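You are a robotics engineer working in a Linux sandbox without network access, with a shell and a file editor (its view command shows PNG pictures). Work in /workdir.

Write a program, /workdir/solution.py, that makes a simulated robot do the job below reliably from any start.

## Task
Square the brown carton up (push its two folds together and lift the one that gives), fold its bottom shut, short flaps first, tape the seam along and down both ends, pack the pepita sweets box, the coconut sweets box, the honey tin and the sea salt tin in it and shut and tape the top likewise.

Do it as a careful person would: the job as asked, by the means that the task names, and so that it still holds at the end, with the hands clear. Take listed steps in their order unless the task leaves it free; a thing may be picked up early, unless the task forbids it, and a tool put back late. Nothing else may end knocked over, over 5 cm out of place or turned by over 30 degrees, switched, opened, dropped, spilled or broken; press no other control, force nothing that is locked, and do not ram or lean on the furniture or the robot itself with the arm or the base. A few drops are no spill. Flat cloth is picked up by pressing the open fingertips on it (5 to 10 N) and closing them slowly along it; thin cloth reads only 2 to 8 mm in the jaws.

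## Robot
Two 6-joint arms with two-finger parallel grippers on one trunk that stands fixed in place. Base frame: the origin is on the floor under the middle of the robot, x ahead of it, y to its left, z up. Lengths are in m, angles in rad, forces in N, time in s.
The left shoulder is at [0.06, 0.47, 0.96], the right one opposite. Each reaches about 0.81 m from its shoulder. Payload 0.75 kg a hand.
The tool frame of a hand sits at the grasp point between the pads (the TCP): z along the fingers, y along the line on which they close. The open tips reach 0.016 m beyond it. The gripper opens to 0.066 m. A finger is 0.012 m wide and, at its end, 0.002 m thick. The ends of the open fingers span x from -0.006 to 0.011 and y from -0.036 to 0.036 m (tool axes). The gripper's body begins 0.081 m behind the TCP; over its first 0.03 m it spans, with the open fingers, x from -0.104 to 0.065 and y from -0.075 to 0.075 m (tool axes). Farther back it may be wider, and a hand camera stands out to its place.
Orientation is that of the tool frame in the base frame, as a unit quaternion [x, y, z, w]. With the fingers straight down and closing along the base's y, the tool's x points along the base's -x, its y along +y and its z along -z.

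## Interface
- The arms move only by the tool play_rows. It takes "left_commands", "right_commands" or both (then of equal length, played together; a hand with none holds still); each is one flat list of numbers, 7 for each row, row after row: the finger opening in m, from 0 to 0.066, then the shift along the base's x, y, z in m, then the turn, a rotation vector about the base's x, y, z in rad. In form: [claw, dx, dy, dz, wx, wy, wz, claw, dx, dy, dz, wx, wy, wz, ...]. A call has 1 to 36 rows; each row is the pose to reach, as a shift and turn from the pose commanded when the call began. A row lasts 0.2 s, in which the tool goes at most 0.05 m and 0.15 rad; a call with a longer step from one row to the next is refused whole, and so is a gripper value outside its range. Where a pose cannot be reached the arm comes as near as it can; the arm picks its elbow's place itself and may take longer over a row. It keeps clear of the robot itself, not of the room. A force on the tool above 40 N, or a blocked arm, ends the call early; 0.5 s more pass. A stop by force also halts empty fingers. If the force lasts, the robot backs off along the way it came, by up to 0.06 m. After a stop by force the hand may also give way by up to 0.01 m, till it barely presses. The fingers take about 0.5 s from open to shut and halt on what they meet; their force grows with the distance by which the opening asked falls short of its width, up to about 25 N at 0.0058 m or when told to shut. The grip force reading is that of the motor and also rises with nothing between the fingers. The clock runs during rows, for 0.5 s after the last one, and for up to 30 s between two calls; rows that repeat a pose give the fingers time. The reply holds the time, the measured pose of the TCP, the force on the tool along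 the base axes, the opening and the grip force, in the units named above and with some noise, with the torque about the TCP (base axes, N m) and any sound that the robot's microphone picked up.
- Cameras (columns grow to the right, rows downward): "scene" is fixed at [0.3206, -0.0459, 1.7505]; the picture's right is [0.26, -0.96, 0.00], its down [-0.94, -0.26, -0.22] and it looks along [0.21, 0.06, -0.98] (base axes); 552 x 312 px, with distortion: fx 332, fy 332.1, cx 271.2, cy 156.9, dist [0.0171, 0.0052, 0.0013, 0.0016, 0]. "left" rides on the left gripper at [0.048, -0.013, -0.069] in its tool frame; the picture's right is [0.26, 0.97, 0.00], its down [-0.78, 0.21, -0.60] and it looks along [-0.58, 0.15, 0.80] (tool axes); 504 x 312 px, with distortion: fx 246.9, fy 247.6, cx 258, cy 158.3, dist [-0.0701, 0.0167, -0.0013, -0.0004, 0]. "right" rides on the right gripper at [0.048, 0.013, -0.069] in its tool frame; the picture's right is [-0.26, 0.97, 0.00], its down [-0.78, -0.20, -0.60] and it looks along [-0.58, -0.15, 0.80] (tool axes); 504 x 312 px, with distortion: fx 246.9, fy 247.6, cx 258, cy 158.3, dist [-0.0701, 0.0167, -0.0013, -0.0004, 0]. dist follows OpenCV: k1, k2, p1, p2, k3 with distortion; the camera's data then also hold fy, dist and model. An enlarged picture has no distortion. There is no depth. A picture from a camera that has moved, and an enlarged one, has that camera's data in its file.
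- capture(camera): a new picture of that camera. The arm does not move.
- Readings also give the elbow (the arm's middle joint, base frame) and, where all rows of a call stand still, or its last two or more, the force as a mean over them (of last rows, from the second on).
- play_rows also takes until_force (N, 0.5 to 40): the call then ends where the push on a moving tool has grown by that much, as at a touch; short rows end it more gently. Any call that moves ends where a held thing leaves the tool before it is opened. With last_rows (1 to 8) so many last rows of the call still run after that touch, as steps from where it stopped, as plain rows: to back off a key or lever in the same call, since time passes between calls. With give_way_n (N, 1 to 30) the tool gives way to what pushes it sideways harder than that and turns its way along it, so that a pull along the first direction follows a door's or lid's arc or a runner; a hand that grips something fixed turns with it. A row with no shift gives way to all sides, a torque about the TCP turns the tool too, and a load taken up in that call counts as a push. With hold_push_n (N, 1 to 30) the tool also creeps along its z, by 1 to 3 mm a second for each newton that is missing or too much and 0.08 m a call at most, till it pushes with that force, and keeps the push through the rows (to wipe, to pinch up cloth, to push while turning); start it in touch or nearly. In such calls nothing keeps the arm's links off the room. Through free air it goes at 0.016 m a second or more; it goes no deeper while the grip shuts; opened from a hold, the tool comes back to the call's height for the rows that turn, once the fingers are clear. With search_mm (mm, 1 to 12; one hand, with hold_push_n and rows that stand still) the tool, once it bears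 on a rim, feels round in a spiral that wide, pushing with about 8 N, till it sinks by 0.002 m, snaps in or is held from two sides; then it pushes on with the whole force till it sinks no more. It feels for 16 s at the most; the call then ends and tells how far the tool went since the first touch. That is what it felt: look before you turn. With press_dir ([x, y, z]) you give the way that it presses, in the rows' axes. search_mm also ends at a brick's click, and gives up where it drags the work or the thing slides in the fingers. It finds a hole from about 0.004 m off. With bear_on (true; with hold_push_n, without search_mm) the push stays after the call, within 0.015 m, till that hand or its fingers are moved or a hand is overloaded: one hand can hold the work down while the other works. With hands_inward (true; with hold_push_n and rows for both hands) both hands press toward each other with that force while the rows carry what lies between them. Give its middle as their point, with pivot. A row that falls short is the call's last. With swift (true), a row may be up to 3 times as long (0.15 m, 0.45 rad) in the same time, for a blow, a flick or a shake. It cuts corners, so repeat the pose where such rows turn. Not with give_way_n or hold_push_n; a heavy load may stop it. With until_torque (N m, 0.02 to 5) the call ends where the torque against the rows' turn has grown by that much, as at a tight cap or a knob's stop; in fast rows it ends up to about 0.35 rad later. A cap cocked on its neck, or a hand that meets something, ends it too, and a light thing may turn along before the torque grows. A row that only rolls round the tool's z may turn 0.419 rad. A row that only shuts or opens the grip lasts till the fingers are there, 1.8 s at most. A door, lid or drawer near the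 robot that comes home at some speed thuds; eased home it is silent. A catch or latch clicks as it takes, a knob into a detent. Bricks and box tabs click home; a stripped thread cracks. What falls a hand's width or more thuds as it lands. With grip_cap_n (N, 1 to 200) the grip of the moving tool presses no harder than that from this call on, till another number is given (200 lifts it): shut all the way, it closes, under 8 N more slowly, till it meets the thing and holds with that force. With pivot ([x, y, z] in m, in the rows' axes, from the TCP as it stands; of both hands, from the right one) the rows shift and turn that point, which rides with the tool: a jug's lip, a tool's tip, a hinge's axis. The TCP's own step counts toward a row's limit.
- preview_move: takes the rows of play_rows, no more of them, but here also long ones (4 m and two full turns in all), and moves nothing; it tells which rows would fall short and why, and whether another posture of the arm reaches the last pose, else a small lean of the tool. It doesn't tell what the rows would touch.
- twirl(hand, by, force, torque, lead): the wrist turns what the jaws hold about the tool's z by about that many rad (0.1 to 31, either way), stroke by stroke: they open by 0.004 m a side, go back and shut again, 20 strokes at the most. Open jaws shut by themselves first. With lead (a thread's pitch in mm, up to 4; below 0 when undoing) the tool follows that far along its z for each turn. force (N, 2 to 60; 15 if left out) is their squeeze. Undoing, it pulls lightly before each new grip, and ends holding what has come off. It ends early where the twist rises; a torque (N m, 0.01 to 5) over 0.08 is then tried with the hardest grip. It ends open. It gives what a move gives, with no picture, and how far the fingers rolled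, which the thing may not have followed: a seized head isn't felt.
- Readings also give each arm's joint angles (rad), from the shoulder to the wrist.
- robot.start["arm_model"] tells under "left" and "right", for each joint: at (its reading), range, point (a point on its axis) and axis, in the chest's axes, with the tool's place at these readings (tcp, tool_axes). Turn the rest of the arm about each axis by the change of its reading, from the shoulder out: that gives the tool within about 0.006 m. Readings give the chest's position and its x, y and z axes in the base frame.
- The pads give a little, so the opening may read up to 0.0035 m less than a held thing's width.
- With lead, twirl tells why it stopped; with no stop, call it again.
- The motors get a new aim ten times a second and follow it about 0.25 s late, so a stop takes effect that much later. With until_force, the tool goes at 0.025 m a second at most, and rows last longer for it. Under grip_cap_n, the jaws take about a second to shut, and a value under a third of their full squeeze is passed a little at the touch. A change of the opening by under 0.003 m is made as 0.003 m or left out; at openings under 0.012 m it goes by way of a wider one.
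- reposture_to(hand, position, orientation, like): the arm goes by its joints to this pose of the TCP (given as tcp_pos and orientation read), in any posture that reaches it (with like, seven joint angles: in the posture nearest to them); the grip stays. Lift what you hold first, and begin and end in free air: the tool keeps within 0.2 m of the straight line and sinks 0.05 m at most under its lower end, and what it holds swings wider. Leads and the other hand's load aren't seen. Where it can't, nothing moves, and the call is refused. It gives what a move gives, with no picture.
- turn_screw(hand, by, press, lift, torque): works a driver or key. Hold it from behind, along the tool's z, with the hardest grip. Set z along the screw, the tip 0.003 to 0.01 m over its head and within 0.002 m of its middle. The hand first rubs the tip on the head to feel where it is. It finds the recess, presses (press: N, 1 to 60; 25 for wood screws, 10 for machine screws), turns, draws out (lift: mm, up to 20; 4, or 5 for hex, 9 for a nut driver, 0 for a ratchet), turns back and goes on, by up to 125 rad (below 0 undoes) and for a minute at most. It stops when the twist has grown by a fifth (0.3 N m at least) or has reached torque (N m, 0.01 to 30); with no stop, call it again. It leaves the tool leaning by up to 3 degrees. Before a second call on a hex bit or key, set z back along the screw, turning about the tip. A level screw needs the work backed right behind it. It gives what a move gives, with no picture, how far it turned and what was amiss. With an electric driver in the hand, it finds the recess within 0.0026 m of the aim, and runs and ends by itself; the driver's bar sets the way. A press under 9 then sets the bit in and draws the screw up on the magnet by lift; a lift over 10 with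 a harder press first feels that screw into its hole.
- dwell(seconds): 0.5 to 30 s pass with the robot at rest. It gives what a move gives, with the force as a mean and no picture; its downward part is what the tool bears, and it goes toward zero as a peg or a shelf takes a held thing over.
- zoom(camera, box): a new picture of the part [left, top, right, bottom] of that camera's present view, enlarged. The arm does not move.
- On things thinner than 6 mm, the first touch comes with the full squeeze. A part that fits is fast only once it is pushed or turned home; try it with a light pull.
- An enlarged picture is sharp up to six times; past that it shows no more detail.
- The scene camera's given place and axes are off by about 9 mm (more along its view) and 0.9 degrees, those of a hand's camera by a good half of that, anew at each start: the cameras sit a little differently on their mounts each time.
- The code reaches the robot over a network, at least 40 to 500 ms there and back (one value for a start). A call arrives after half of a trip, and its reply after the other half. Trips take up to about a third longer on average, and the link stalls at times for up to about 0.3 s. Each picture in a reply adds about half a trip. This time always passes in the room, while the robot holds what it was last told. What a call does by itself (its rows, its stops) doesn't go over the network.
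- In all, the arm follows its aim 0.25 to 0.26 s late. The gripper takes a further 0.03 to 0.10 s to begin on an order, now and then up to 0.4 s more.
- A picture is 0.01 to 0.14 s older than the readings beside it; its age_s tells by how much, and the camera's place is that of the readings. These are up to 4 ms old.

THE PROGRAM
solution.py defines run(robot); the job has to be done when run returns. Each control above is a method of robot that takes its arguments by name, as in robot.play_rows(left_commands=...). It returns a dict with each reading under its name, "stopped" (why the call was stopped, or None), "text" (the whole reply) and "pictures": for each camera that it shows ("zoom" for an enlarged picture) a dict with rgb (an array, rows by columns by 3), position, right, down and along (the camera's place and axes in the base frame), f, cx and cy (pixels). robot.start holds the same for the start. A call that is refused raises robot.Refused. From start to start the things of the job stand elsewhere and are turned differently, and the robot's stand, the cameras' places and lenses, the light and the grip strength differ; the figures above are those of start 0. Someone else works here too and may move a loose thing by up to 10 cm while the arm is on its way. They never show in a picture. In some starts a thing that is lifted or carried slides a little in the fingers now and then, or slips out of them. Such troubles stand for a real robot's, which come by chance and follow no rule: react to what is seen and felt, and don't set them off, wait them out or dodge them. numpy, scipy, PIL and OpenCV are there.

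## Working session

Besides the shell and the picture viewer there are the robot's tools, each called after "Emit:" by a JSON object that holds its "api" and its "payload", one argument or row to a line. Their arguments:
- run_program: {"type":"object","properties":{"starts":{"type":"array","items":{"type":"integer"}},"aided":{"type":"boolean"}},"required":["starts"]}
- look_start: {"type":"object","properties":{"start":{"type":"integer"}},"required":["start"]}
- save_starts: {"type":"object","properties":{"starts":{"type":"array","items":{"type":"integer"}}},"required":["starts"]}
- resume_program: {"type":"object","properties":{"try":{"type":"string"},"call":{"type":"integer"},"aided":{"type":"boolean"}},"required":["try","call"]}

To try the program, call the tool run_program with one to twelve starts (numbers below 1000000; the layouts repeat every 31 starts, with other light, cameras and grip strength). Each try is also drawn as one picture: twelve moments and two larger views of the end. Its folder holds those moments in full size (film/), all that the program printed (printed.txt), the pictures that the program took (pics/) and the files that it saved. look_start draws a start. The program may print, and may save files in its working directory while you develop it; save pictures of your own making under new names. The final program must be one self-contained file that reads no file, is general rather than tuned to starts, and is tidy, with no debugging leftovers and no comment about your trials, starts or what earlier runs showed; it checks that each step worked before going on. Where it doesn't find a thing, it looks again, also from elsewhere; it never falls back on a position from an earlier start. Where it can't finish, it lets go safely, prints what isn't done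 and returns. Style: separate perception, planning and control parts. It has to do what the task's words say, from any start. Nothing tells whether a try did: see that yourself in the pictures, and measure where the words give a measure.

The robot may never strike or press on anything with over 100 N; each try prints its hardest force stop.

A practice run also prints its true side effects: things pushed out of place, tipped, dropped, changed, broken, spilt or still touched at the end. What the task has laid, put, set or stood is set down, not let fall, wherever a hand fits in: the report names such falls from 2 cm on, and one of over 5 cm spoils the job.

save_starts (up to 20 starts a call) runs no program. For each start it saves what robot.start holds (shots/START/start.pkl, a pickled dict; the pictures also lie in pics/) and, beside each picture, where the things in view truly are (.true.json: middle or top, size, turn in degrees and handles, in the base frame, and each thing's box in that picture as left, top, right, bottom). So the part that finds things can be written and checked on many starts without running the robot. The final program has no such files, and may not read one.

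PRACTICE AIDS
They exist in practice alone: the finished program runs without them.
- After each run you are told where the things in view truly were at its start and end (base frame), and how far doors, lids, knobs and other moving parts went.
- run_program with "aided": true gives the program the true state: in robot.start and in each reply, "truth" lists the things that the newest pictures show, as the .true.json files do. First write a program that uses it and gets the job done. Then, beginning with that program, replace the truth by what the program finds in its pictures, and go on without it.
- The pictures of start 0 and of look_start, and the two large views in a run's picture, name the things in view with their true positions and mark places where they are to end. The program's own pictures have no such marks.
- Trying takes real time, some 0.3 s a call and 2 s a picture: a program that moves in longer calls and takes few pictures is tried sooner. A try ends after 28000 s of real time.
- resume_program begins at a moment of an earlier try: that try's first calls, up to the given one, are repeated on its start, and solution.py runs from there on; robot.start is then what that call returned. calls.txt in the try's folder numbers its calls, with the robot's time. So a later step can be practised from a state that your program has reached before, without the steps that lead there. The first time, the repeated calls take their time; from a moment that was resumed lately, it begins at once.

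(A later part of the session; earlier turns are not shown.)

```bash
cd /workdir && cat part/7_job.py
```

```text
# ======================================================================================================
# The job
# ======================================================================================================

TRIES = 5


class Job:
    def __init__(self, robot):
        self.rig = Rig(robot)
        self.planner = Planner(self.rig.arms)
        self.lookout = Lookout(self.rig, self.planner)
        self.left, self.right = self.rig.arms.values()
        self.plans = Plans(self.planner, NOMINAL_TABLE_Z, 0.0)
        self.carton = self.gun_home = None
        self.setbacks = 0

    def attempt(self, step, *arguments):
        """Do a step. After a setback the hands withdraw, and the step begins again from what is seen then."""
        for self.setbacks in range(TRIES):
            try:
                step(*arguments)
                return True
            except Setback as setback:
                print(f'Setback: {setback}')
                self.withdraw()
        return False

    def withdraw(self):
        for side, arm in self.rig.arms.items():
            with contextlib.suppress(Setback):
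                if arm.width > arm.opening + 0.0005:
                    self.rig.grip(side, min(arm.width + 0.02, OPEN))
                arm.hold_nothing()
                self.rig.move(side, self.plans.retreat(side, arm.goal, arm.opening), 0.06)
            with contextlib.suppress(Setback):
                self.lookout.go(side, RESTING)

    def approach(self, side, path, opening, touching=('carton',)):
        """Bring a hand to the start of a path, in a posture from which it can follow all of it."""
        ease, q = self.planner.rated(side, path, opening, touching)
        if ease < -0.3:
            raise Setback(f'the {side} hand has no room or reach')
        self.rig.arms[side].opening = opening
        self.lookout.go(side, q)

    def grasp(self, side, name, path, opening, width, force=200, clear=0.06):
        """Close a hand on a thing of about this width at the start of the path along which it is to go."""
        self.approach(side, joined(backed(path[0], clear), path), opening, [name, 'carton'])
        self.rig.move(side, backed(path[0], 0.8 * clear))
        self.rig.settle(side)
        self.lookout.confirm(name, [side])
        self.rig.move(side, path[0], 0.06)
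        self.rig.settle(side)
        if name in GOODS:
            self.lookout.confirm(name, [side])
        self.rig.grip(side, 0, force)
        if abs(self.rig.arms[side].width + 0.002 - width) > 0.005:
            raise Setback(f'the {side} hand has missed the {name}')

    def let_go(self, side, opening, clear=0.06):
        self.rig.grip(side, opening)
        self.rig.move(side, backed(self.rig.arms[side].goal, clear))

    def drag(self, side, name, path, opening):
        """Press the fingertips on a thing and draw it along. Gives the shift."""
        self.approach(side, hovering(path), opening, [name])
        self.lookout.confirm(name, [side])
        self.rig.move(side, path[0], 0.06)
        self.rig.move(side, path[0], push=-6 * Z)
        self.rig.move(side, path, 0.06, -6 * Z)
        self.rig.move(side, raised(path[-1], 0.05))
        return path[-1] @ inverse(path[0])

    def squeeze(self, paths, force, speed=0.05):
        """Lead both hands along their paths while they push toward each other. Gives their distance."""
        toward = unit(place_of(joined(paths['right'])[-1] - joined(paths['left'])[-1]))
        self.rig.follow(paths, speed, {'left': force * toward, 'right': -force * toward})
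        return length(place_of(self.left.pose - self.right.pose))

    def look_around(self):
        self.lookout.survey()
        self.plans = Plans(self.planner, self.lookout.table_z, self.lookout.table_front)
        self.gun_home = self.lookout.poses['tape gun']

    def find_carton(self, *how, **options):
        self.lookout.note('carton', self.carton.shape, self.carton.pose)
        self.carton = self.lookout.find_carton(self.carton, *how, **options)

    def find_gun(self):
        return self.lookout.find('tape gun', TAPE_GUN, ['right'], range(-50, 51, 10), 0.17)

    def slide_gun(self, gun, spot):
        path = slid(gun, spot) @ ON_HANDLE
        self.grasp('right', 'tape gun', path, 0.05, 0.024)
        self.rig.move('right', path)
        self.let_go('right', 0.05)
        self.lookout.note('tape gun', TAPE_GUN, spot)

    def make_room(self):
        gun = self.find_gun()
        self.slide_gun(gun, self.plans.gun_aside(gun))

    def feel_table(self, poses):
        """How much higher than expected each hand, with its closed tips, finds the table under its pose."""
        level = self.lookout.table_z + 0.0012
        down = {side: raised(pose, level - 0.002 - pose[2, 3]) for side, pose in poses.items()}
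        self.rig.follow(down, 0.05)
        self.rig.follow(down, pushes=dict.fromkeys(poses, -5 * Z))
        return {side: self.rig.arms[side].pose[2, 3] - level for side in poses}

    def square_up(self):
        flat = self.lookout.find('carton', FLAT_CARTON, SIDES, range(-45, 46, 6), 0.2)
        drag = self.plans.dragging_flat(flat)
        if drag is not None:
            self.lookout.note('carton', FLAT_CARTON, self.drag('right', 'carton', drag, OPEN) @ flat)
            flat = self.lookout.find('carton', FLAT_CARTON, SIDES, range(-45, 46, 6), 0.2)
        bed, holds = self.plans.squaring(flat, self.plans.work_pose(ON_FLAPS))
        for side in SIDES:
            self.approach(side, squaring(side, holds[side], flat, bed), 0)
        self.lookout.confirm('carton', [])
        mark('folds')
        lifts = self.feel_table({side: flat @ in_fold(side, holds[side][0], gap=0.014) for side in SIDES})
        lifts['right'] += (0, -0.0015, 0.0015)[self.setbacks % 3]

        def folds(wall, gap=0.0):
            return {side: raised(flat @ in_fold(side, holds[side][0], wall, gap=gap), lifts[side]) for side in SIDES}

        for gap in (0.009, 0.005):
            self.rig.follow(folds(2, gap), 0.03)
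            self.rig.settle(*SIDES, tolerance=0.0007)
        misses = dict.fromkeys(SIDES, 0.0)
        for _ in range(3):
            self.rig.follow({side: raised(path, -misses[side]) for side, path in folds(2, (0.005, -0.001)).items()}, 0.02)
            errors = {side: self.rig.arms[side].pose[2, 3] - pose[2, 3] for side, pose in folds(2).items()}
            print('seat', [round(float(e * 1e3), 1) for e in errors.values()], end=' ')
            if max(map(abs, errors.values())) < 0.0008:
                break
            misses = {side: misses[side] + 0.8 * errors[side] for side in SIDES}
        span = self.squeeze({side: raised(path, -misses[side]) for side, path in folds([2, 2, 2, 2.5]).items()}, 12)
        self.squeeze(folds(15), 12, 0.025)
        gain = span - self.squeeze(folds(30), 8)
        state('30 %.4f %.4f' % (span, gain))
        if not 0.004 < gain < 0.022:
            self.squeeze(folds([15, 3]), 8)
            self.squeeze(folds(2, 0.01), 0)
            raise Setback('the fold has not given')
        self.squeeze(folds([40, 50]), 4)
        self.squeeze(folds([60, 70, LIFTED]), 4)
        paths = {side: overbending(side, holds[side], flat, bed) for side in SIDES}
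        for i, force in enumerate((4, 4, 4, 2, 1, 0, 0)):
            self.squeeze({side: raised(paths[side][i], lifts[side]) for side in SIDES}, force, 0.07)
            if i == 2:
                self.rig.wait(12)
        self.rig.follow({side: backed(arm.goal, 0.04) for side, arm in self.rig.arms.items()})
        self.carton = Carton(bed @ LYING)

    def stand_up(self):
        standing = Carton(self.plans.work_pose(ON_FLAPS))
        self.find_carton(others=[standing] * bool(self.setbacks))
        if not self.carton.stands:
            lying, path = self.carton, self.plans.stand_up(self.carton, standing.pose)
            self.grasp('right', 'carton', path, 0.04, CARD, clear=0.045)
            self.rig.move('right', path, 0.08)
            state('up')
            self.let_go('right', 0.03, 0.045)
            self.carton = standing
            self.find_carton(others=[lying])
        if not self.carton.stands:
            raise Setback('the carton has fallen back')

    def begin(self, name):
        """Bring the hand that does a stroke over its start. Gives the rest of its path."""
        side, opening = STROKES[name][:2]
        path = self.carton.pose @ self.plans.stroke(name, self.carton.pose)
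        self.approach(side, path, opening)
        self.rig.settle(side)
        return path[1:]

    def bear_down(self, side, path, pushes):
        """Lead a hand that pushes on a flap through its poses, harder where it lags behind."""
        for pose, push in zip(path, pushes):
            for effort in (1, 1.35):
                self.rig.move(side, pose, 0.05, effort * (push if np.ndim(push) else -push * Z))
                lag = self.rig.arms[side].pose[2, 3] - pose[2, 3]
                if lag < 0.007:
                    break
            if lag > 0.016:
                raise Setback('a flap has jammed')

    def fold_long(self, flap, path):
        borne = np.array(RIGHT_FOLD)[:, :1] > self.carton.upper[flap] - 15 * (self.carton.upper[flap] < 15)
        self.bear_down(SIDES[flap == RIGHT], path, borne * LONG_PUSHES @ (self.carton.pose @ HINGES[flap])[:3, :3].T)
        self.note_flaps({flap: 90})

    def note_flaps(self, angles):
        self.carton = self.carton._replace(upper=tuple(angles.get(*item) for item in enumerate(self.carton.upper)))
        self.lookout.note('carton', self.carton.shape, self.carton.pose)

    def fold_short(self, flap, name):
        side, path = STROKES[name].side, self.begin(name)
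        self.lookout.confirm('carton', [])
        self.bear_down(side, path, SHORT_PUSHES)
        self.rig.move(side, easing_off(path))
        self.note_flaps({flap: 48})
        self.find_carton(SIDES, 0.05)
        compare('creased'); mark('creased')
        if self.carton.upper[flap] < 30:
            raise Setback(f'could not {name}')

    def nip_near_flap(self, deeper):
        """Bend the near flap so far into the carton that it springs back no farther than to shut."""
        path = raised(self.begin('nip the near flap'), -deeper)
        self.lookout.confirm('carton', ['right'])
        self.rig.move('right', path[:3], 0.06)
        self.bear_down('right', path[3:5], (4, 4))
        self.rig.settle('right', tolerance=0.002)
        self.rig.move('right', path[4], push=-2 * Z)
        self.rig.grip('right', 0.017)
        self.rig.wait(6)
        state('nipped %.4f' % self.right.width)
        self.rig.grip('right', ASTRIDE)
        self.rig.move('right', raised(path[4], 0.1))
        self.note_flaps({NEAR: 90})
        self.find_carton(SIDES, 0.05)
        compare('nipped'); mark('nipped')

    def fold_short_flaps(self, height):
        for flap, name in ((FAR, 'fold the far flap'), (NEAR, 'fold the near flap')):
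            if self.carton.upper[flap] < 30:
                self.keep_in_reach(height)
                self.fold_short(flap, name)
        for deeper in (0, 0.004, 0.008, 0.012):
            if self.carton.upper[NEAR] < 85:
                self.keep_in_reach(height)
                self.nip_near_flap(deeper)
        if self.carton.upper[NEAR] < 84:
            raise Setback('the near flap does not stay down')
        self.keep_in_reach(height, late=True)

    def hold_far_flap(self):
        """The right hand brings the far flap down while the left backs the carton. Gives where it came from."""
        back, far = self.begin('back the carton'), self.begin('hold the far flap')
        start = self.right.goal
        self.lookout.confirm('carton', ['right'])
        self.rig.move('left', back, 0.05)
        self.bear_down('right', far, (0, 0, 1, 3, 4.5))
        self.rig.settle('right', tolerance=0.002)
        self.rig.move('left', backed(back[-1], 0.03))
        self.note_flaps({FAR: 95})
        return start

    def fold_long_flaps(self):
        """Fold the left flap onto the far one while that is held down, then the right flap, which then holds both."""
        way_out = self.hold_far_flap() if self.carton.upper[RIGHT] < 25 else None
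        left = self.begin('fold the left flap')
        if self.carton.upper[LEFT] < 33:
            self.fold_long(LEFT, left)
            self.rig.move('left', left[len(LEFT_FOLD):-5], 0.07)
        self.bear_down('left', left[-5:], (0, 0, 2, 4, 7))
        self.note_flaps({FAR: 90, LEFT: 90})
        state('locked')
        if way_out is not None:
            self.rig.move('right', joined(backed(self.right.goal, 0.04), raised(way_out, 0.01)))
        self.fold_long(RIGHT, self.begin('fold the right flap'))
        self.rig.follow({'left': raised(left[-1], 0.025), 'right': self.right.goal}, 0.04, {'right': -13 * Z})

    def hold_flaps(self):
        """The left hand takes over holding the long flaps shut. Gives its later way aside, in the carton's frame."""
        path = self.begin('hold the flaps')
        way_aside = inverse(self.carton.pose) @ path[1:]
        self.bear_down('left', path[:1], [4])
        self.rig.follow({'left': self.left.goal, 'right': self.right.goal}, pushes={'left': -14 * Z})
        self.rig.move('right', self.plans.retreat('right', self.right.goal, 0) if self.right.opening else
                      raised(self.right.goal, 0.06))
        state('held')
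        self.find_carton(['right'], 0.03)
        if min(self.carton.upper[LEFT::2]) < 68:
            raise Setback('a long flap has sprung open')
        return way_aside

    def tape_seam(self, way_aside):
        """Take up the tape gun, lay a strip and put the gun down, the last also after a setback."""
        pose, gun = self.carton.pose, self.find_gun()
        spot = self.plans.hoisting_spot(gun, pose)
        sliding, rising = slid(gun, spot) @ ON_HANDLE, hoisting(spot) @ ON_HANDLE
        there, back = carrying_gun(spot, pose)
        self.grasp('right', 'tape gun', joined(sliding, rising, there, pose @ taping(), back), 0.05, 0.024)
        taper = Taper(self.lookout, pose, (0, 0.005, -0.005)[self.setbacks % 3])
        self.lookout.forget('tape gun')
        self.rig.move('right', sliding)
        self.bear_gun(0.4, rising[:-1])
        self.bear_gun(1, joined(rising[-1], there))
        mark('hoisted')
        slide = 0.0
        try:
            slide = self.lookout.gun_slide()
            if slide > 0.035:
                raise Setback('the tape gun has slid in the fingers')
            slide = 0.0
            self.lay_tape(taper, pose @ way_aside)
        except Slip:
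            raise
        except Setback:
            taper.unbroken = False
            self.bear_gun(1, raised(self.right.goal, max(back[0, 2, 3] - self.right.goal[2, 3], 0.01)))
        self.rig.move('left', raised(self.left.goal, 0.06))
        self.put_gun_down(*(path @ inverse(ON_HANDLE) @ shift(-slide) @ ON_HANDLE for path in (back, rising, sliding)))
        self.lookout.note('tape gun', TAPE_GUN, gun)
        self.find_carton()
        if not (self.lookout.sees_tape(self.carton) and taper.unbroken):
            raise Setback('the tape has gaps')

    def put_gun_down(self, back, rising, sliding):
        self.bear_gun(1, joined(back, rising[-1]))
        self.bear_gun(0.4, rising[-2:0:-1])
        self.bear_gun(0, rising[0])
        self.rig.move('right', sliding[::-1])
        self.let_go('right', 0.05)

    def lay_tape(self, taper, way_aside):
        taper.line_up(TAPE_STROKE['beside'])
        taper.line_up(TAPE_STROKE['to the far wall'])
        taper.roll(TAPE_STROKE['up'], -X, 5.2)
        taper.line_up(TAPE_STROKE['to the top'])
        taper.roll(TAPE_STROKE['over'], -Z, 8.5)
        self.rig.move('left', self.left.goal)
        self.rig.move('left', way_aside, 0.06)
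        taper.roll(TAPE_STROKE['along'], -Z, 8.5)
        taper.line_up(TAPE_STROKE['to the near wall'])
        taper.roll(TAPE_STROKE['down'], X, 5.2)
        taper.cut()

    def put_gun_back(self):
        for _ in range(3):
            gun = self.find_gun()
            if length(place_of(gun - self.gun_home)) < 0.015 and abs(yaw_of(gun @ inverse(self.gun_home))) < 8:
                return
            self.slide_gun(gun, self.gun_home)
        raise Setback('the tape gun is not in its place')

    def bear_gun(self, share, path):
        """Move the right hand while it bears this share of the tape gun's weight."""
        self.right.load, self.right.carried = [(6, share * GUN_MASS, GUN_BALANCE)], CARRIED_GUN if share else ()
        self.right.contact = place_of(inverse(ON_HANDLE) @ ROLLER) * bool(share)
        self.rig.move('right', path, 0.08)

    def turn_over(self):
        if self.setbacks:
            self.find_carton()
        if self.carton.lower == SHUT:
            return
        end, paths = self.plans.turning(self.carton.pose)
        for side, opening in zip(SIDES, (0, OPEN)):
            self.approach(side, joined(*paths[side]), opening)
        self.rig.follow({side: paths[side][0][1] for side in SIDES})
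        self.rig.settle(*SIDES)
        self.lookout.confirm('carton', [])
        self.rig.follow({side: paths[side][0][2] for side in SIDES}, 0.04)
        span = self.squeeze({side: paths[side][0][[2, 2]] for side in SIDES}, 7)
        state('squeezed %.4f' % span)
        if self.squeeze({side: paths[side][1][:8] for side in SIDES}, 7, 0.07) < span - 0.015:
            raise Setback('the carton has slipped from between the hands')
        state('turned %.4f' % length(place_of(self.left.pose - self.right.pose)))
        self.carton = Carton(end, lower=SHUT)
        self.squeeze({side: paths[side][1][8] for side in SIDES}, 7, 0.04)
        self.rig.follow({side: paths[side][1][9] for side in SIDES}, 0.05)
        self.rig.follow({side: paths[side][1][10] for side in SIDES})
        self.find_carton()

    def move_carton(self, end):
        path = self.plans.shifting(self.carton, end)
        self.grasp('right', 'carton', path, 0.04, CARD)
        self.rig.move('right', path, 0.07)
        self.rig.settle('right')
        self.let_go('right', 0.03)
        self.carton = self.carton._replace(pose=end)
        self.find_carton()
        compare('moved'); mark('moved')

    def move_for_packing(self):
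        if self.setbacks:
            self.find_carton()
        self.move_carton(self.plans.packing_pose())

    def keep_in_reach(self, height, late=False):
        """Bring the carton to the best place for the work, unless it stands nearly as well."""
        ease = self.plans.work_ease(self.carton.pose, late)
        if ease < 0.3:
            best = self.plans.work_pose(height, late)
            if ease < 0.3 * self.plans.work_ease(best, late):
                self.move_carton(best)

    def seal(self, height):
        if self.setbacks or height == ON_BOTTOM:
            held = self.carton
            self.note_flaps({flap: min(held.upper[flap], SPRUNG) for flap in (LEFT, RIGHT)})
            self.find_carton(others=[held] * (held.upper != self.carton.upper))
        if max(self.carton.upper[LEFT::2]) < 25:
            self.fold_short_flaps(height)
        self.fold_long_flaps()
        mark('shut')
        self.tape_seam(self.hold_flaps())

    @contextlib.contextmanager
    def carrying(self, side, name, path):
        """Take one of the goods at the path's start. After a setback it is set down there again."""
        self.grasp(side, name, path, OPEN, np.ptp(GOODS[name].corners[:, 1]), 9 if name.endswith('box') else 16)
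        arm = self.rig.arms[side]
        try:
            yield
        except Setback:
            if arm.width > 0.02:
                self.rig.move(side, joined(raised(arm.goal, path[1, 2, 3] - arm.goal[2, 3]), path[1::-1]), 0.06)
            raise

    def hand_over(self, name, pose):
        self.lookout.go('right', RESTING)
        if not self.plans.grips(name, pose):
            self.lookout.note_good(name, self.drag('left', name, self.plans.dragging_box(name, pose), 0.035) @ pose)
            pose = self.lookout.find_good(name, ['left'])
        path = self.plans.handing_over(name, pose, self.carton.pose)
        with self.carrying('left', name, path):
            self.rig.move('left', path[:-1], 0.08)
            self.rig.move('left', path[-1], 0.05, -2 * Z)
        self.let_go('left', OPEN)
        self.lookout.note_good(name, path[-1] @ inverse(path[0]) @ pose)

    def put_in(self, name):
        self.lookout.go('left', RESTING)
        path = self.plans.pack(name, self.lookout.find_good(name, ['right']), self.carton.pose)
        with self.carrying('right', name, path):
            self.rig.move('right', path[:3], 0.08)
            self.rig.settle('right')
            self.lookout.confirm('carton', [])
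            mark('over')
            self.bear_down('right', path[3:], (0, 0, 0, 0))
            self.rig.settle('right', tolerance=0.002)
        state('low %.4f' % self.right.width); goods(name)
        self.rig.grip('right', self.right.width + 0.01)
        self.rig.move('right', joined(raised(path[-1], 0.03), path[4:1:-1]))

    def pack(self, name):
        if self.setbacks:
            self.find_carton()
        with contextlib.suppress(Unseen):      # what is not on the table any more may be in the carton
            pose = self.lookout.find_good(name, ['left'])
            if self.plans.within_reach(name, pose, self.carton.pose) < 0.4:
                self.hand_over(name, pose)
            self.put_in(name)
        self.find_carton(['right'], 0.03)
        self.lookout.find_packed(name)
        goods(name); mark(name)

    def steps(self):
        yield 'find the things', self.look_around
        yield 'make room', self.make_room
        yield 'square the carton up', self.square_up
        yield 'stand it up', self.stand_up
        yield 'shut and tape its bottom', self.seal, ON_FLAPS
        yield 'turn it over', self.turn_over
        yield 'move it to be packed', self.move_for_packing
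        for name in SLOTS:
            yield f'pack the {name}', self.pack, name
        yield 'shut and tape its top', self.seal, ON_BOTTOM
        yield 'put the tape gun back', self.put_gun_back

    def run(self, first=0):
        steps = list(self.steps())[first:]
        while steps and self.attempt(*steps[0][1:]):
            mark(steps[0][0]); compare(steps[0][0][:12])
            del steps[0]
        self.withdraw()
        print('Not done: ' + '; '.join(step[0] for step in steps) if steps else 'The carton is packed and taped shut.')


def run(robot):
    Job(robot).run()
```

```bash
cd /workdir && cat part/5_control.py
```

```text
# ======================================================================================================
# Control
# ======================================================================================================

class Slip(Setback):
    """What a hand held has left it."""


class Arm:
    """One arm's readings and what it was last told. Its orders allow for the joints' give and friction."""

    def __init__(self, side, readings):
        self.side = side
        self.nominal = self.kinematics = Kinematics(side)
        self.read(readings)
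        self.opening = min(self.width, OPEN)
        self.hold_nothing()
        self.lose_track()

    def hold_nothing(self):
        self.carried, self.load = [], []
        self.contact = (0, 0, 0)      # the point that pushes, in the hand's frame

    def read(self, readings):
        self.q = np.delete(vec(*readings[f'{self.side}_joint angles']), 2)
        self.force = vec(*readings[f'{self.side}_wrist_force'])
        self.torque = vec(*readings[f'{self.side}_ft_torque'])
        self.width = readings[f'{self.side}_grip_width']

    def lose_track(self):
        """Take the measured pose for the commanded one, which is not known at the start or after a stop."""
        self.goal_q, self.order = self.q, self.tool_pose(self.q)
        self.push, self.strain, self.trim, self.heading = np.zeros(3), np.zeros(6), np.zeros(6), np.zeros(6)
        self.on_track = False

    @property
    def pose(self):
        return self.kinematics.hand(self.q)

    @property
    def goal(self):
        return self.kinematics.hand(self.goal_q)

    def balls(self):
        return self.kinematics.balls(self.q, self.width, self.carried)

    def tool_pose(self, q):
        return self.nominal.hand(q) @ inverse(FINGERTIPS)

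    def postures_along(self, path):
        both = self.kinematics.postures(path)
        q = both[np.abs(both[:, 0] - self.goal_q).sum(1).argmin()]
        if not ((q[1:] > JOINT_LOW) & (q[1:] < JOINT_HIGH) & (np.abs(np.diff(q, axis=0)) < 1)).all():
            raise Setback(f'the {self.side} hand cannot reach')
        return q[1:]

    def orders(self, postures, pushes):
        """The tool poses to command so that the arm goes through the postures, pushing with these forces."""
        links = self.kinematics.links(postures)
        weight = sum(self.kinematics.torques(links, link, point, -9.81 * mass * Z)
                     for link, mass, point in [*LINK_MASSES, *self.load])
        strains = self.kinematics.torques(links, 6, self.contact, pushes) * JOINT_GIVE
        told = []
        for q, sag, strain in zip(postures, weight * JOINT_GIVE, strains):
            self.heading = np.clip(self.heading + (q + strain - self.goal_q - self.strain) / 0.003, -1, 1)
            self.trim = self.trim * math.exp(-np.abs(q - self.goal_q).max() / 0.3)
            self.goal_q, self.strain = q, strain
            told.append(q + strain - sag + self.heading * JOINT_DRAG + self.trim)
        self.push = pushes[-1]
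        return self.tool_pose(np.array(told))


class Rig:
    """Moves the arms and takes the pictures."""

    def __init__(self, robot):
        self.robot = robot
        self.arms = {side: Arm(side, robot.start) for side in SIDES}
        self.calibration = Calibration()
        self.sounds = ''

    def adopt(self, calibration):
        self.calibration = calibration
        for side, arm in self.arms.items():
            arm.kinematics = calibration.arm(side)

    def call(self, control, sides, **arguments):
        try:
            reply = getattr(self.robot, control)(**arguments)
        except self.robot.Refused as refusal:
            trouble = f'refused: {refusal}'
        else:
            for arm in self.arms.values():
                arm.read(reply)
            self.sounds += str(reply.get('heard', ''))
            trouble = reply['stopped'] or next((key for key in reply if 'out of reach' in key), None)
        if trouble:
            for side in sides:
                self.arms[side].lose_track()
            raise (Slip if 'left the tool' in trouble else Setback)(trouble)

    def play(self, orders, **options):
        """Command these tool poses, in rows no longer than the robot takes."""
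        paths = filled_in([np.concatenate([[self.arms[side].order], poses]) for side, poses in orders.items()],
                          0.049, 8.4)
        for first in range(1, len(paths[0]), 36):
            commands = {}
            for side, path in zip(orders, paths):
                arm, poses = self.arms[side], path[first:first + 36]
                rows = np.c_[np.full(len(poses), arm.opening), place_of(poses - arm.order),
                             turn_of(poses @ inverse(arm.order))]
                commands[f'{side}_commands'], arm.order = rows.ravel().tolist(), poses[-1]
            self.call('play_rows', orders, **commands, **options)

    def follow(self, paths, speed=0.1, pushes=None, openings=None, **options):
        """Lead one hand, or both in step, through poses. A push builds up along the way and stays till the next move."""
        ways = [np.concatenate([[self.arms[side].goal], np.reshape(path, (-1, 4, 4))]) for side, path in paths.items()]
        postures = {side: self.arms[side].postures_along(path)
                    for side, path in zip(paths, filled_in(ways, 0.2 * speed, min(7.0, 2 + 50 * speed)))}
        orders = {}
        for side, q in postures.items():
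            arm = self.arms[side]
            arm.opening = (openings or {}).get(side, arm.opening)
            orders[side] = arm.orders(q, np.linspace(arm.push, (pushes or {}).get(side, 0 * Z), len(q) + 1)[1:])
        self.play(orders, **options)

    def move(self, side, path, speed=0.1, push=0 * Z):
        self.follow({side: path}, speed, {side: push})

    def grip(self, side, opening, force=200):
        """Open or close a hand where it stands. The robot takes what gives way in the jaws for lost, so go on then."""
        goal, push = self.arms[side].goal, self.arms[side].push
        for _ in range(3):
            with contextlib.suppress(Slip):
                self.follow({side: [goal] * 3}, pushes={side: push}, openings={side: opening}, grip_cap_n=force)
                return

    def settle(self, *sides, tolerance=0.0012):
        """Trim the orders till the hands stand at their goals or meet firm resistance."""
        for _ in range(3):
            arms = [arm for arm in map(self.arms.get, sides)
                    if length(place_of(arm.goal - arm.pose)) > tolerance and length(arm.force) < 10]
            for arm in arms:
                arm.trim = arm.trim + 0.8 * np.clip(arm.goal_q - arm.q, -0.03, 0.03)
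                arm.heading = np.clip(arm.heading + (arm.goal_q - arm.q) / 0.004, -1, 1)
            if arms:
                self.follow({arm.side: arm.goal for arm in arms}, pushes={arm.side: arm.push for arm in arms})

    def swing(self, side, q):
        """Go to a posture by the joints, which also makes the commanded pose known."""
        arm = self.arms[side]
        arm.order, arm.on_track = arm.orders(q[None], np.zeros((1, 3)))[0], True
        self.call('reposture_to', [side], hand=side, position=place_of(arm.order).tolist(),
                  orientation=Rotation.from_matrix(arm.order[:3, :3]).as_quat().tolist(),
                  like=np.insert(q, 2, 0).tolist())

    def travel(self, side, route):
        """Go along a route of postures: in rows where the wrist is bent, by the joints where it is straight."""
        arm, way = self.arms[side], []
        for start, end in zip(route, route[1:]):
            hands = arm.kinematics.hand(np.linspace(start, end, 11))
            rows = max(length(np.diff(place_of(hands), axis=0)).max() / 0.0045, np.abs(end - start).max() / 0.25,
                       length(turn_of(hands[1:] @ inverse(hands[:-1]))).max() / 0.0135)
            way.extend(np.linspace(start, end, 2 + int(rows * (1.5 if arm.carried else 1)))[1:])
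        bends = np.abs(np.r_[route[0][4], np.array(way)[:, 4]])
        straight = np.minimum(bends[1:], bends[:-1]) < STRAIGHT_WRIST - 0.01
        for by_joints, stretch in itertools.groupby(zip(straight, way), lambda pair: pair[0]):
            q = np.array([posture for _, posture in stretch])
            if by_joints:
                self.swing(side, q[-1])
            else:
                self.play({side: arm.orders(q, np.zeros((len(q), 3)))})
        if not arm.on_track:
            self.swing(side, route[-1])

    def wait(self, seconds):
        self.call('dwell', [], seconds=seconds)

    def view(self, camera, box=None):
        """A new picture, enlarged from the box if one is given."""
        if box is None:
            picture = self.robot.capture(camera=camera)['pictures'][camera]
        else:
            picture = self.robot.zoom(camera=camera, box=[int(round(edge)) for edge in box])['pictures']['zoom']
        view = View(picture, camera, self.arms[camera].q if camera in SIDES else None)
        view.pose = self.calibration.camera_poses([view])[0]
        view.balls = tuple(map(np.concatenate, zip(*(arm.kinematics.balls(arm.q, arm.width)
                                                     for arm in self.arms.values()))))
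        return view


class Taper:
    """Leads the tape gun in the right hand over the carton, which the left hand holds down."""

    def __init__(self, lookout, carton_pose, aside):
        self.lookout, self.rig = lookout, lookout.rig
        self.frame, self.axes = carton_pose @ shift(y=aside), carton_pose[:3, :3]
        self.left, self.right = self.rig.arms.values()
        self.hold, self.twist, self.drift = inverse(ROLLER) @ ON_HANDLE, 0.0, np.zeros(3)
        self.unbroken = True

    def move(self, place, push=0 * Z):
        """Bring the roller to a place. The next move makes up for how far from it the roller has ended."""
        goal = roller_at(*place) @ ROLLER
        self.rig.follow({'left': self.left.goal, 'right': self.frame @ at(self.drift) @ goal @ self.hold @ about_z(self.twist)},
                        0.05, {'left': self.axes @ vec(-0.4 * push[0], 0, -19 if place[1] < 0 else -16), 'right': self.axes @ push})
        hand = inverse(self.frame) @ self.right.pose
        miss = place_of(hand @ inverse(self.hold) - goal)
        if push.any():         # the roller stays on the card as the handle gives in the fingers
            arc = np.cross(hand[:3, 2], place_of(goal - hand))
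            miss -= arc * (miss @ push) / (arc @ push)
        self.drift = np.clip(self.drift - 0.7 * miss, -0.012, 0.012) * (push == 0)
        if length(miss) > 0.03:
            raise Setback('the tape gun has caught on something')

    def fly(self, places):
        self.twist = 0.0
        for place in places:
            self.move(place)

    def line_up(self, places):
        """Fly through the places, and at the last allow for how the gun is seen to have given in the fingers."""
        self.fly(places)
        for _ in range(3):
            give = self.lookout.gun_give()
            print('[sw%.1f %.0f %s]' % (*give[:2], np.round(give[2:] * 1e3).astype(int)), end=' ')
            before, self.hold = self.hold, inverse(given_way(*give) @ ROLLER) @ ON_HANDLE
            change = length(place_of(inverse(self.hold) - inverse(before)))
            # A swivelled gun is left leaning a little, for it swivels on if it is held quite upright.
            holds = about_y(np.linspace(np.clip(give[0], -2, 4), give[0], 5)) @ self.hold
            self.hold = easiest(holds, lambda hold: 5 * self.lookout.planner.rated(
                'right', self.frame @ roller_at(*places[-1]) @ ROLLER @ hold, 0.023, ['carton'])[0], 'lead the tape gun')
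            self.fly(places[-1:])
            if change < 0.015:
                break

    def bearing(self, way):
        """The roller's push along a way, as the wrist's torque tells it, and that push's lever."""
        into_hand = self.right.pose[:3, :3].T
        torque = (into_hand @ self.right.torque - np.cross(GUN_BALANCE, into_hand @ (-9.81 * GUN_MASS * Z)))[2]
        lever = np.cross(self.right.contact, into_hand @ self.axes @ -way)[2]
        return torque / lever, lever

    def press(self, place, way, force):
        """Roll to a place. The handle gives in the fingers, so the wrist twists on till the roller bears there.

        Gives what was heard.
        """
        self.rig.sounds = ''
        for gain in (4, 7, 10, 10, 10, 0):
            self.move(place, force * way)
            borne, lever = self.bearing(way)
            if borne > force - 0.3:
                break
            self.twist = np.clip(self.twist - np.clip(gain * lever * (force + 0.4 - borne), -4, 4), -16, 16)
        print('%.1f/%.0f%s' % (borne, self.twist, self.rig.sounds.replace('rip', 'r').replace('snap', 'S').replace(', ', '')), end=' ')
        if borne < 0.5 * force:
            raise Setback('the roller does not bear on the carton')
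        return self.rig.sounds

    def roll(self, places, way, force):
        """Lay tape through the places. It rips as it unrolls, so a silent stretch is rolled again, harder."""
        self.press(places[0], way, force)
        for start, end in zip(places, places[1:]):
            heard = self.press(end, way, force)
            for harder in (0.4, 0.8)[:1 + self.unbroken]:
                if 'rip' not in heard:
                    self.line_up(np.array([end, start]) - 0.012 * vec(way[0], way[2], 0))
                    heard += self.press(start, way, force + harder) + self.press(end, way, force + harder)
            self.unbroken &= 'rip' in heard and not ('snap' in heard and way[2])
        print('|', end=' ')

    def cut(self):
        """Tilt the blade onto the tape till it is heard to part."""
        lowest, *tilted = TAPE_STROKE['cut']
        self.press(lowest, X, 5)
        for place in tilted:
            if 'snap' in self.press(place, X, 5):
                break
        self.rig.sounds = ''
        self.fly(TAPE_STROKE['off'])
        print('off', self.rig.sounds)
```

```bash
cd /workdir && cat part/6_lookout.py; grep -n "TAPE_STROKE" -A32 part/4_strokes.py | head -90
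```

```text
class Lookout:
    """Takes pictures with the fixed camera and with the free hands, and keeps track of where things are."""

    def __init__(self, rig, planner):
        self.rig, self.planner = rig, planner
        self.overview = View(rig.robot.start['pictures']['scene'], 'scene')
        self.table_z = self.table_front = None
        self.poses, self.shapes = {}, {}

    def go(self, side, q):
        self.rig.travel(side, self.planner.route(side, q))

    def note(self, name, shape, pose):
        self.poses[name], self.shapes[name] = pose, placed(shape, pose)
        self.planner.put_shape(name, self.shapes[name])

    def forget(self, name):
        self.shapes.pop(name, None)
        self.planner.forget(name)

    def hand_view(self, side, q):
        self.go(side, q)
        self.rig.follow({side: self.rig.arms[side].goal}, openings={side: OPEN})
        return self.rig.view(side)

    def scene_view(self, target, radius):
        pixels = self.overview.pixels(target + radius * np.vstack([np.eye(3), -np.eye(3)]) @ self.overview.pose[:3, :3].T)
        half = self.overview.size / 2 * np.clip((np.ptp(pixels, axis=0) / self.overview.size).max(), 1 / 6, 1)
        middle = np.clip(pixels.mean(0), half, self.overview.size - half)
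        return self.rig.view('scene', np.r_[middle - half, middle + half])

    def views_of(self, target, radius, hands, elsewhere=False, steepness=0.5):
        """Pictures of a place from these hands, which keep out of the fixed camera's way, and from that."""
        views = []
        for side in hands:
            arm = self.rig.arms[side]
            q, eyes = self.planner.viewpoints(side, target, 0.16 + radius, 0.34 + radius)
            if len(q):
                centres, radii = arm.kinematics.balls(q, OPEN)
                aside = (length(np.cross(centres - target, unit(self.overview.eye - target))) - radii).min(1)
                way = np.abs(q - arm.q).max(1)
                cost = (np.abs(way - 1.2 * elsewhere) + 30 * np.maximum(radius - aside, 0)
                        + 20 * np.maximum(steepness - unit(eyes - target)[:, 2], 0))
                views.append(self.hand_view(side, q[cost.argmin()]))
        return views + [self.scene_view(target, radius)]

    def screened(self, views, *looked_for):
        for view in views:
            view.screens = [part for name, shape in self.shapes.items() if name not in looked_for for part in shape]
            view.screens.append(PLATFORM)
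        return views

    def survey(self):
        """Calibrate the arms and cameras, then find the table and all that is on it."""
        self.planner.put('table', [(0.18, -1, 0), (1.4, 1, 0.85)])
        self.planner.put('leaflet', [(0.58, -1, 0), (1.4, 1, 1.04)])
        for side in SIDES:
            self.go(side, RESTING)
        size = self.overview.size
        views = [self.rig.view('scene', np.r_[size * corner, size * corner + size / 2])
                 for corner in itertools.product((0, 0.5), repeat=2)]
        views.append(self.scene_view(vec(0.75, -0.2, 0.85), 0.2))
        for stops in (6, 4, 4):
            for side, target in zip(SIDES, (vec(0.55, 0.05, 0.75), vec(0.55, -0.35, 0.75))):
                tour = self.planner.tour(side, [target, vec(0.68, -0.2, 0.8)], stops)
                views += [self.hand_view(side, q) for q in tour]
                self.go(side, RESTING)
            calibration, marks, doubt = calibrated(views)
            if doubt < 0.002:
                break
        else:
            raise Setback('the pictures do not fit together')
        self.rig.adopt(calibration)
        for view, pose in zip(views, calibration.camera_poses(views)):
            view.balls = moved(pose @ inverse(view.pose), view.balls[0]), view.balls[1]
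            view.pose = pose
        self.take_stock(self.screened(views), marks)

    def take_stock(self, views, marks):
        front, right, left = table_extent(views, NOMINAL_TABLE_Z)
        middle = vec(front + 0.2, (left + right) / 2, NOMINAL_TABLE_Z)
        pose, _ = located(FLAT_CARTON, views, middle + 0.17 * Y, 0.18, range(-45, 46, 6), 0.015, 0.01)
        self.note('carton', FLAT_CARTON, pose)
        self.table_z = middle[2] = pose[2, 3]
        self.table_front, right, left = table_extent(views, self.table_z)
        self.planner.put('table', [(self.table_front, right, 0), (1.4, left, self.table_z)])
        self.planner.put('leaflet', *leaflet_extent(marks, middle))
        pose, _ = located(TAPE_GUN, views, middle + [0, -0.3, GUN_HALF_THICK], 0.25, range(-50, 51, 10), 0.012)
        self.note('tape gun', TAPE_GUN, pose)
        for name, solid in GOODS.items():
            pose, _ = located([(solid, np.eye(4))], views, middle + [0, 0.33, BOARD_HEIGHT], 0.27, yaws_of(name))
            self.note_good(name, pose)
        among = np.mean([place_of(self.poses[name]) for name in GOODS], 0) - BOARD_HEIGHT * Z
        self.note('board', BOARD, located(BOARD, self.screened(views), among, 0.05, range(0, 180, 6))[0])

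    def find(self, name, shape, hands, yaws, radius, height_doubt=1e-4):
        """Look for an upright thing around its last known place, and again from elsewhere if need be."""
        last, views = self.poses[name], []
        middle = np.mean([moved(pose, solid.corners).mean(0) for solid, pose in placed(shape, last)], 0)
        for look in range(3):
            views = self.screened(views[:-1] + self.views_of(middle, radius + 0.04 * look, hands, look > 0), name)
            pose, match = located(shape, views, place_of(last), 0.12 + 0.08 * look, yaws, height_doubt=height_doubt)
            print('f%.0f' % (100 * match), end=' ')
            if match > 0.45 - 0.07 * look:
                self.note(name, shape, pose)
                return pose
        raise Unseen(f'the {name} is not to be seen')

    def find_good(self, name, hands):
        """Look for one of the goods, which stands on the board or on the table."""
        for _ in range(2):
            pose = self.find(name, [(GOODS[name], np.eye(4))], hands, yaws_of(name), 0.06)
            on_board = np.abs(place_of(inverse(self.poses['board']) @ pose)).max() < 0.1
            rise = self.table_z + BOARD_HEIGHT * on_board - pose[2, 3]
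            if abs(rise) < 0.002:
                return pose
            self.note_good(name, raised(pose, rise))
        return self.poses[name]

    def note_good(self, name, pose):
        self.note(name, [(GOODS[name], np.eye(4))], pose)

    def find_packed(self, name):
        """Look down into the carton for one of the goods."""
        middle = place_of(self.poses['carton'])
        views = self.screened(self.views_of(middle, 0.13, ['right'], steepness=0.97), name)
        pose, match = located([(GOODS[name], np.eye(4))], views, middle + (0.01 - ON_BOTTOM) * Z, 0.08, yaws_of(name),
                              height_doubt=0.004)
        print('packed %.2f' % match, end=' ')
        if match < 0.35:
            raise Unseen(f'the {name} is neither on the table nor in the carton')
        self.poses[name] = pose
        self.forget(name)

    def gun_give(self, slides=(0,)):
        """How the tape gun has given in the right hand's fingers."""
        gun = self.rig.arms['right'].pose @ inverse(ON_HANDLE)
        give = gun_give(self.scene_view(place_of(gun @ shift(max(slides) / 2 - 0.03)), 0.125), gun, slides)
        if give is None:
            raise Setback('the tape gun is not to be seen in the hand')
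        return give

    def gun_slide(self):
        """How far the tape gun has slid along its handle."""
        near = gun_slide(self.rig.view('right'), self.rig.arms['right'].pose @ inverse(ON_HANDLE))
        far = self.gun_give(np.arange(0, 0.11, 0.02))[2]
        print('slide %.0f %.0f' % (near * 1e3, far * 1e3), end=' ')
        return max(near, far)

    def sees_tape(self, carton):
        bare = bare_spots(carton, self.screened(self.views_of(place_of(carton.pose), 0.14, SIDES), 'carton'))
        print('bare', bare, end=' ')
        return bare < 2

    def confirm(self, name, hands):
        """Make sure, from where the hands are, that a thing has not been moved since it was found."""
        corners = np.vstack([moved(pose, solid.corners) for solid, pose in self.shapes[name]])
        views = [self.rig.view(side) for side in hands]
        views.append(self.scene_view(corners.mean(0), 0.03 + np.ptp(corners, axis=0).max() / 2))
        offset, match = displacement(self.shapes[name], self.screened(views, name))
        if length(offset) > 0.007 or match < 0.15:
            print('confirm', name, offset * 1e3, match)
            raise Setback(f'the {name} has been moved')

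    def find_carton(self, expected, hands=SIDES, radius=0.12, others=()):
        """Look for the opened carton, which is expected to be as given, or as one of the others, but may stand elsewhere."""
        views = []
        for look in range(3):
            views = views[:-1] + self.views_of(place_of(expected.pose), 0.17 + 0.03 * look, hands, look > 0)
            found = [measured_carton(guess, self.screened(views, 'carton'), radius, self.table_front)
                     for guess in (expected, *others)]
            print('m' + '/'.join('%.0f' % (100 * f[1]) for f in found), end=' ')
            carton, match = max(found, key=lambda one: one[1] * (1.3 if one is found[0] else 1))
            if match > 0.3 - 0.04 * look:
                self.note('carton', carton.shape, carton.pose)
                return carton
        raise Setback('the carton is not as it should be')


182:TAPE_STROKE = {'beside': [(0.06, 0.035, 72)],
183-               'to the far wall': [(0.13, 0.03, 56), (0.131, -0.02, 68), (0.126, -0.054, 80), (0.121, -0.054, 80)],
184-               'up': [(0.113, -0.054, 81), (0.113, -0.034, 76), (0.113, -0.014, 68)],
185-               'to the top': [(0.124, -0.012, 66), (0.122, 0.028, 50), (0.08, 0.028, 44), (0.08, 0.02, 44)],
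186-               'over': [(x, 0.012, 44) for x in (0.08, 0.048, 0.015)],
187-               'along': [(x, 0.012, 42) for x in (0.015, -0.02, -0.053, -0.085)],
188-               'to the near wall': [(-0.094, 0.017, 42), (-0.128, 0.015, 36), (-0.128, -0.007, 34), (-0.121, -0.007, 34)],
189-               'down': [(-0.113, -0.007, 34), (-0.113, -0.034, 34)],
190-               'cut': [(-0.113, -0.05, 35), (-0.114, -0.05, 50), (-0.118, -0.05, 61)],
191-               'off': [(-0.142, -0.048, 58), (-0.142, 0.06, 55)]}
192-
193-
194-def taping():
195:    return roller_at(*np.transpose(sum(TAPE_STROKE.values(), []))) @ ON_HANDLE
196-
197-
198-def carrying_gun(spot, carton_pose):
199-    """The hand's way from over the spot where the tape gun is hoisted to the stroke's start, and back from its end."""
200-    over = raised(hoisting(spot)[-1], 0.02)
201-    beside = carton_pose @ shift(y=-0.15)
202-    return (joined(over, beside @ roller_at(0.03, 0.035, 75)) @ ON_HANDLE,
203-            joined(beside @ roller_at(-0.04, 0.05, 62), over) @ ON_HANDLE)
204-
205-
206-BALANCE = -0.011           # the height of the half shut carton's centre of mass
207-
208-
209-def pivoting(yaw, pitch):
210-    """The left hand's closed tips, which come to the left wall for the carton to turn on."""
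211-    return hovering(shift(0, HALF_WIDE + vec(0.025, 0.002), BALANCE) @ aimed(yaw, pitch))
212-
213-
214-def driving(pitch):
215-    """The right hand's open tips, which come to the right wall to turn the carton."""
216-    return hovering(shift(0, -HALF_WIDE - vec(0.025, 0.002), BALANCE) @ aimed(90, pitch, 180))
217-
218-
219-def turning_over(side, path, start, end, sense):
220-    """A hand's way on from the end of its path at the wall: up, half a turn, down and off again."""
221-    hand = shift(z=-BALANCE) @ path[-1]
222-    first, last = start @ shift(z=BALANCE), end @ shift(z=-BALANCE - 0.002)
223-    frames = joined([raised(first, 0.06)] * 7, raised(last, 0.035), last, last, raised(last, 0.05))
224-    hands = np.array([hand] * len(frames))
225-    if side == 'right':
226-        hands[:7] = at(place_of(hand)) @ aimed(90, 0, 180 + sense * np.linspace(0, 180, 7))
227-        hands[7:] = hand @ about_z(180)
```

```bash
cd /workdir && tools/dryall
```

```text
-- 0 ff100 mf100 ssccnf100 stmmf100 f100 pf100 f100 pf100 f100 f100 pf100 f100 pmccnf100 sf100 f100 p OK
-- 1 ff100 mf100 ssccnf100 stmmf100 f100 pf100 f100 pf100 f100 f100 pf100 f100 f100 f100 pmccnf100 sf100 f100 p OK
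-- 2 ff100 mf100 f100 ssccnf100 stmmf100 f100 pf100 f100 pf100 f100 pf100 f100 pmccnf100 sf100 f100 p OK
-- 3 ff100 mf100 ssccnf100 stmmf100 f100 pf100 f100 pf100 f100 pf100 f100 pmccnf100 sf100 f100 p OK
-- 4 ff100 mf100 ssccnf100 stmmf100 f100 pf100 f100 pf100 f100 pf100 f100 pmccnmf100 sf100 f100 p OK
-- 5 ff100 mf100 ssccnf100 stmmf100 f100 pf100 f100 pf100 f100 pf100 f100 pmccnf100 sf100 f100 p OK
-- 6 ff100 mf100 ssccnf100 stmmf100 f100 pf100 f100 pf100 f100 pf100 f100 pmccnf100 sf100 f100 p OK
-- 7 ff100 mf100 ssccnf100 stmmf100 f100 pf100 f100 pf100 f100 pf100 f100 pmccnf100 sf100 f100 p OK
-- 8 ff100 mf100 ssccnf100 stmmf100 f100 pf100 f100 pf100 f100 pf100 f100 pmccnf100 sf100 f100 p OK
-- 9 ff100 mf100 f100 ssccnf100 stmmf100 f100 pf100 f100 pf100 f100 pf100 f100 pmccnf100 sf100 f100 p OK
-- 10 ff100 mf100 ssccnf100 stmmf100 f100 pf100 f100 pf100 f100 pf100 f100 pmccnf100 sf100 f100 p OK
-- 11 ff100 mf100 ssccnf100 stmmf100 f100 pf100 f100 pf100 f100 pf100 f100 pmccnf100 sf100 f100 p OK
-- 12 ff100 mf100 ssccnf100 stmmf100 f100 pf100 f100 pf100 f100 pf100 f100 pmccnf100 sf100 f100 p OK
-- 13 ff100 mf100 ssccnf100 stmmf100 f100 pf100 f100 pf100 f100 pf100 f100 pmccnf100 sf100 f100 p OK
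-- 14 ff100 mf100 ssccnf100 stmmf100 f100 pf100 f100 pf100 f100 f100 pf100 f100 pmccnf100 sf100 f100 p OK
-- 15 ff100 mf100 ssccnf100 stmmf100 f100 pf100 f100 pf100 f100 pf100 f100 pmccnf100 sf100 f100 p OK
-- 16 ff100 mf100 ssccnf100 stmmf100 f100 pf100 f100 pf100 f100 pf100 f100 pmccnf100 sf100 f100 p OK
-- 17 ff100 mf100 f100 ssccnf100 stmmf100 f100 pf100 f100 pf100 f100 pf100 f100 pmccnf100 sf100 f100 p OK
-- 18 ff100 mf100 ssccnf100 stmmf100 f100 pf100 f100 pf100 f100 pf100 f100 pmccnmf100 sf100 f100 p OK
-- 19 ff100 mf100 f100 ssccnf100 stmmf100 f100 pf100 f100 pf100 f100 pf100 f100 pmccnf100 sf100 f100 p OK
```

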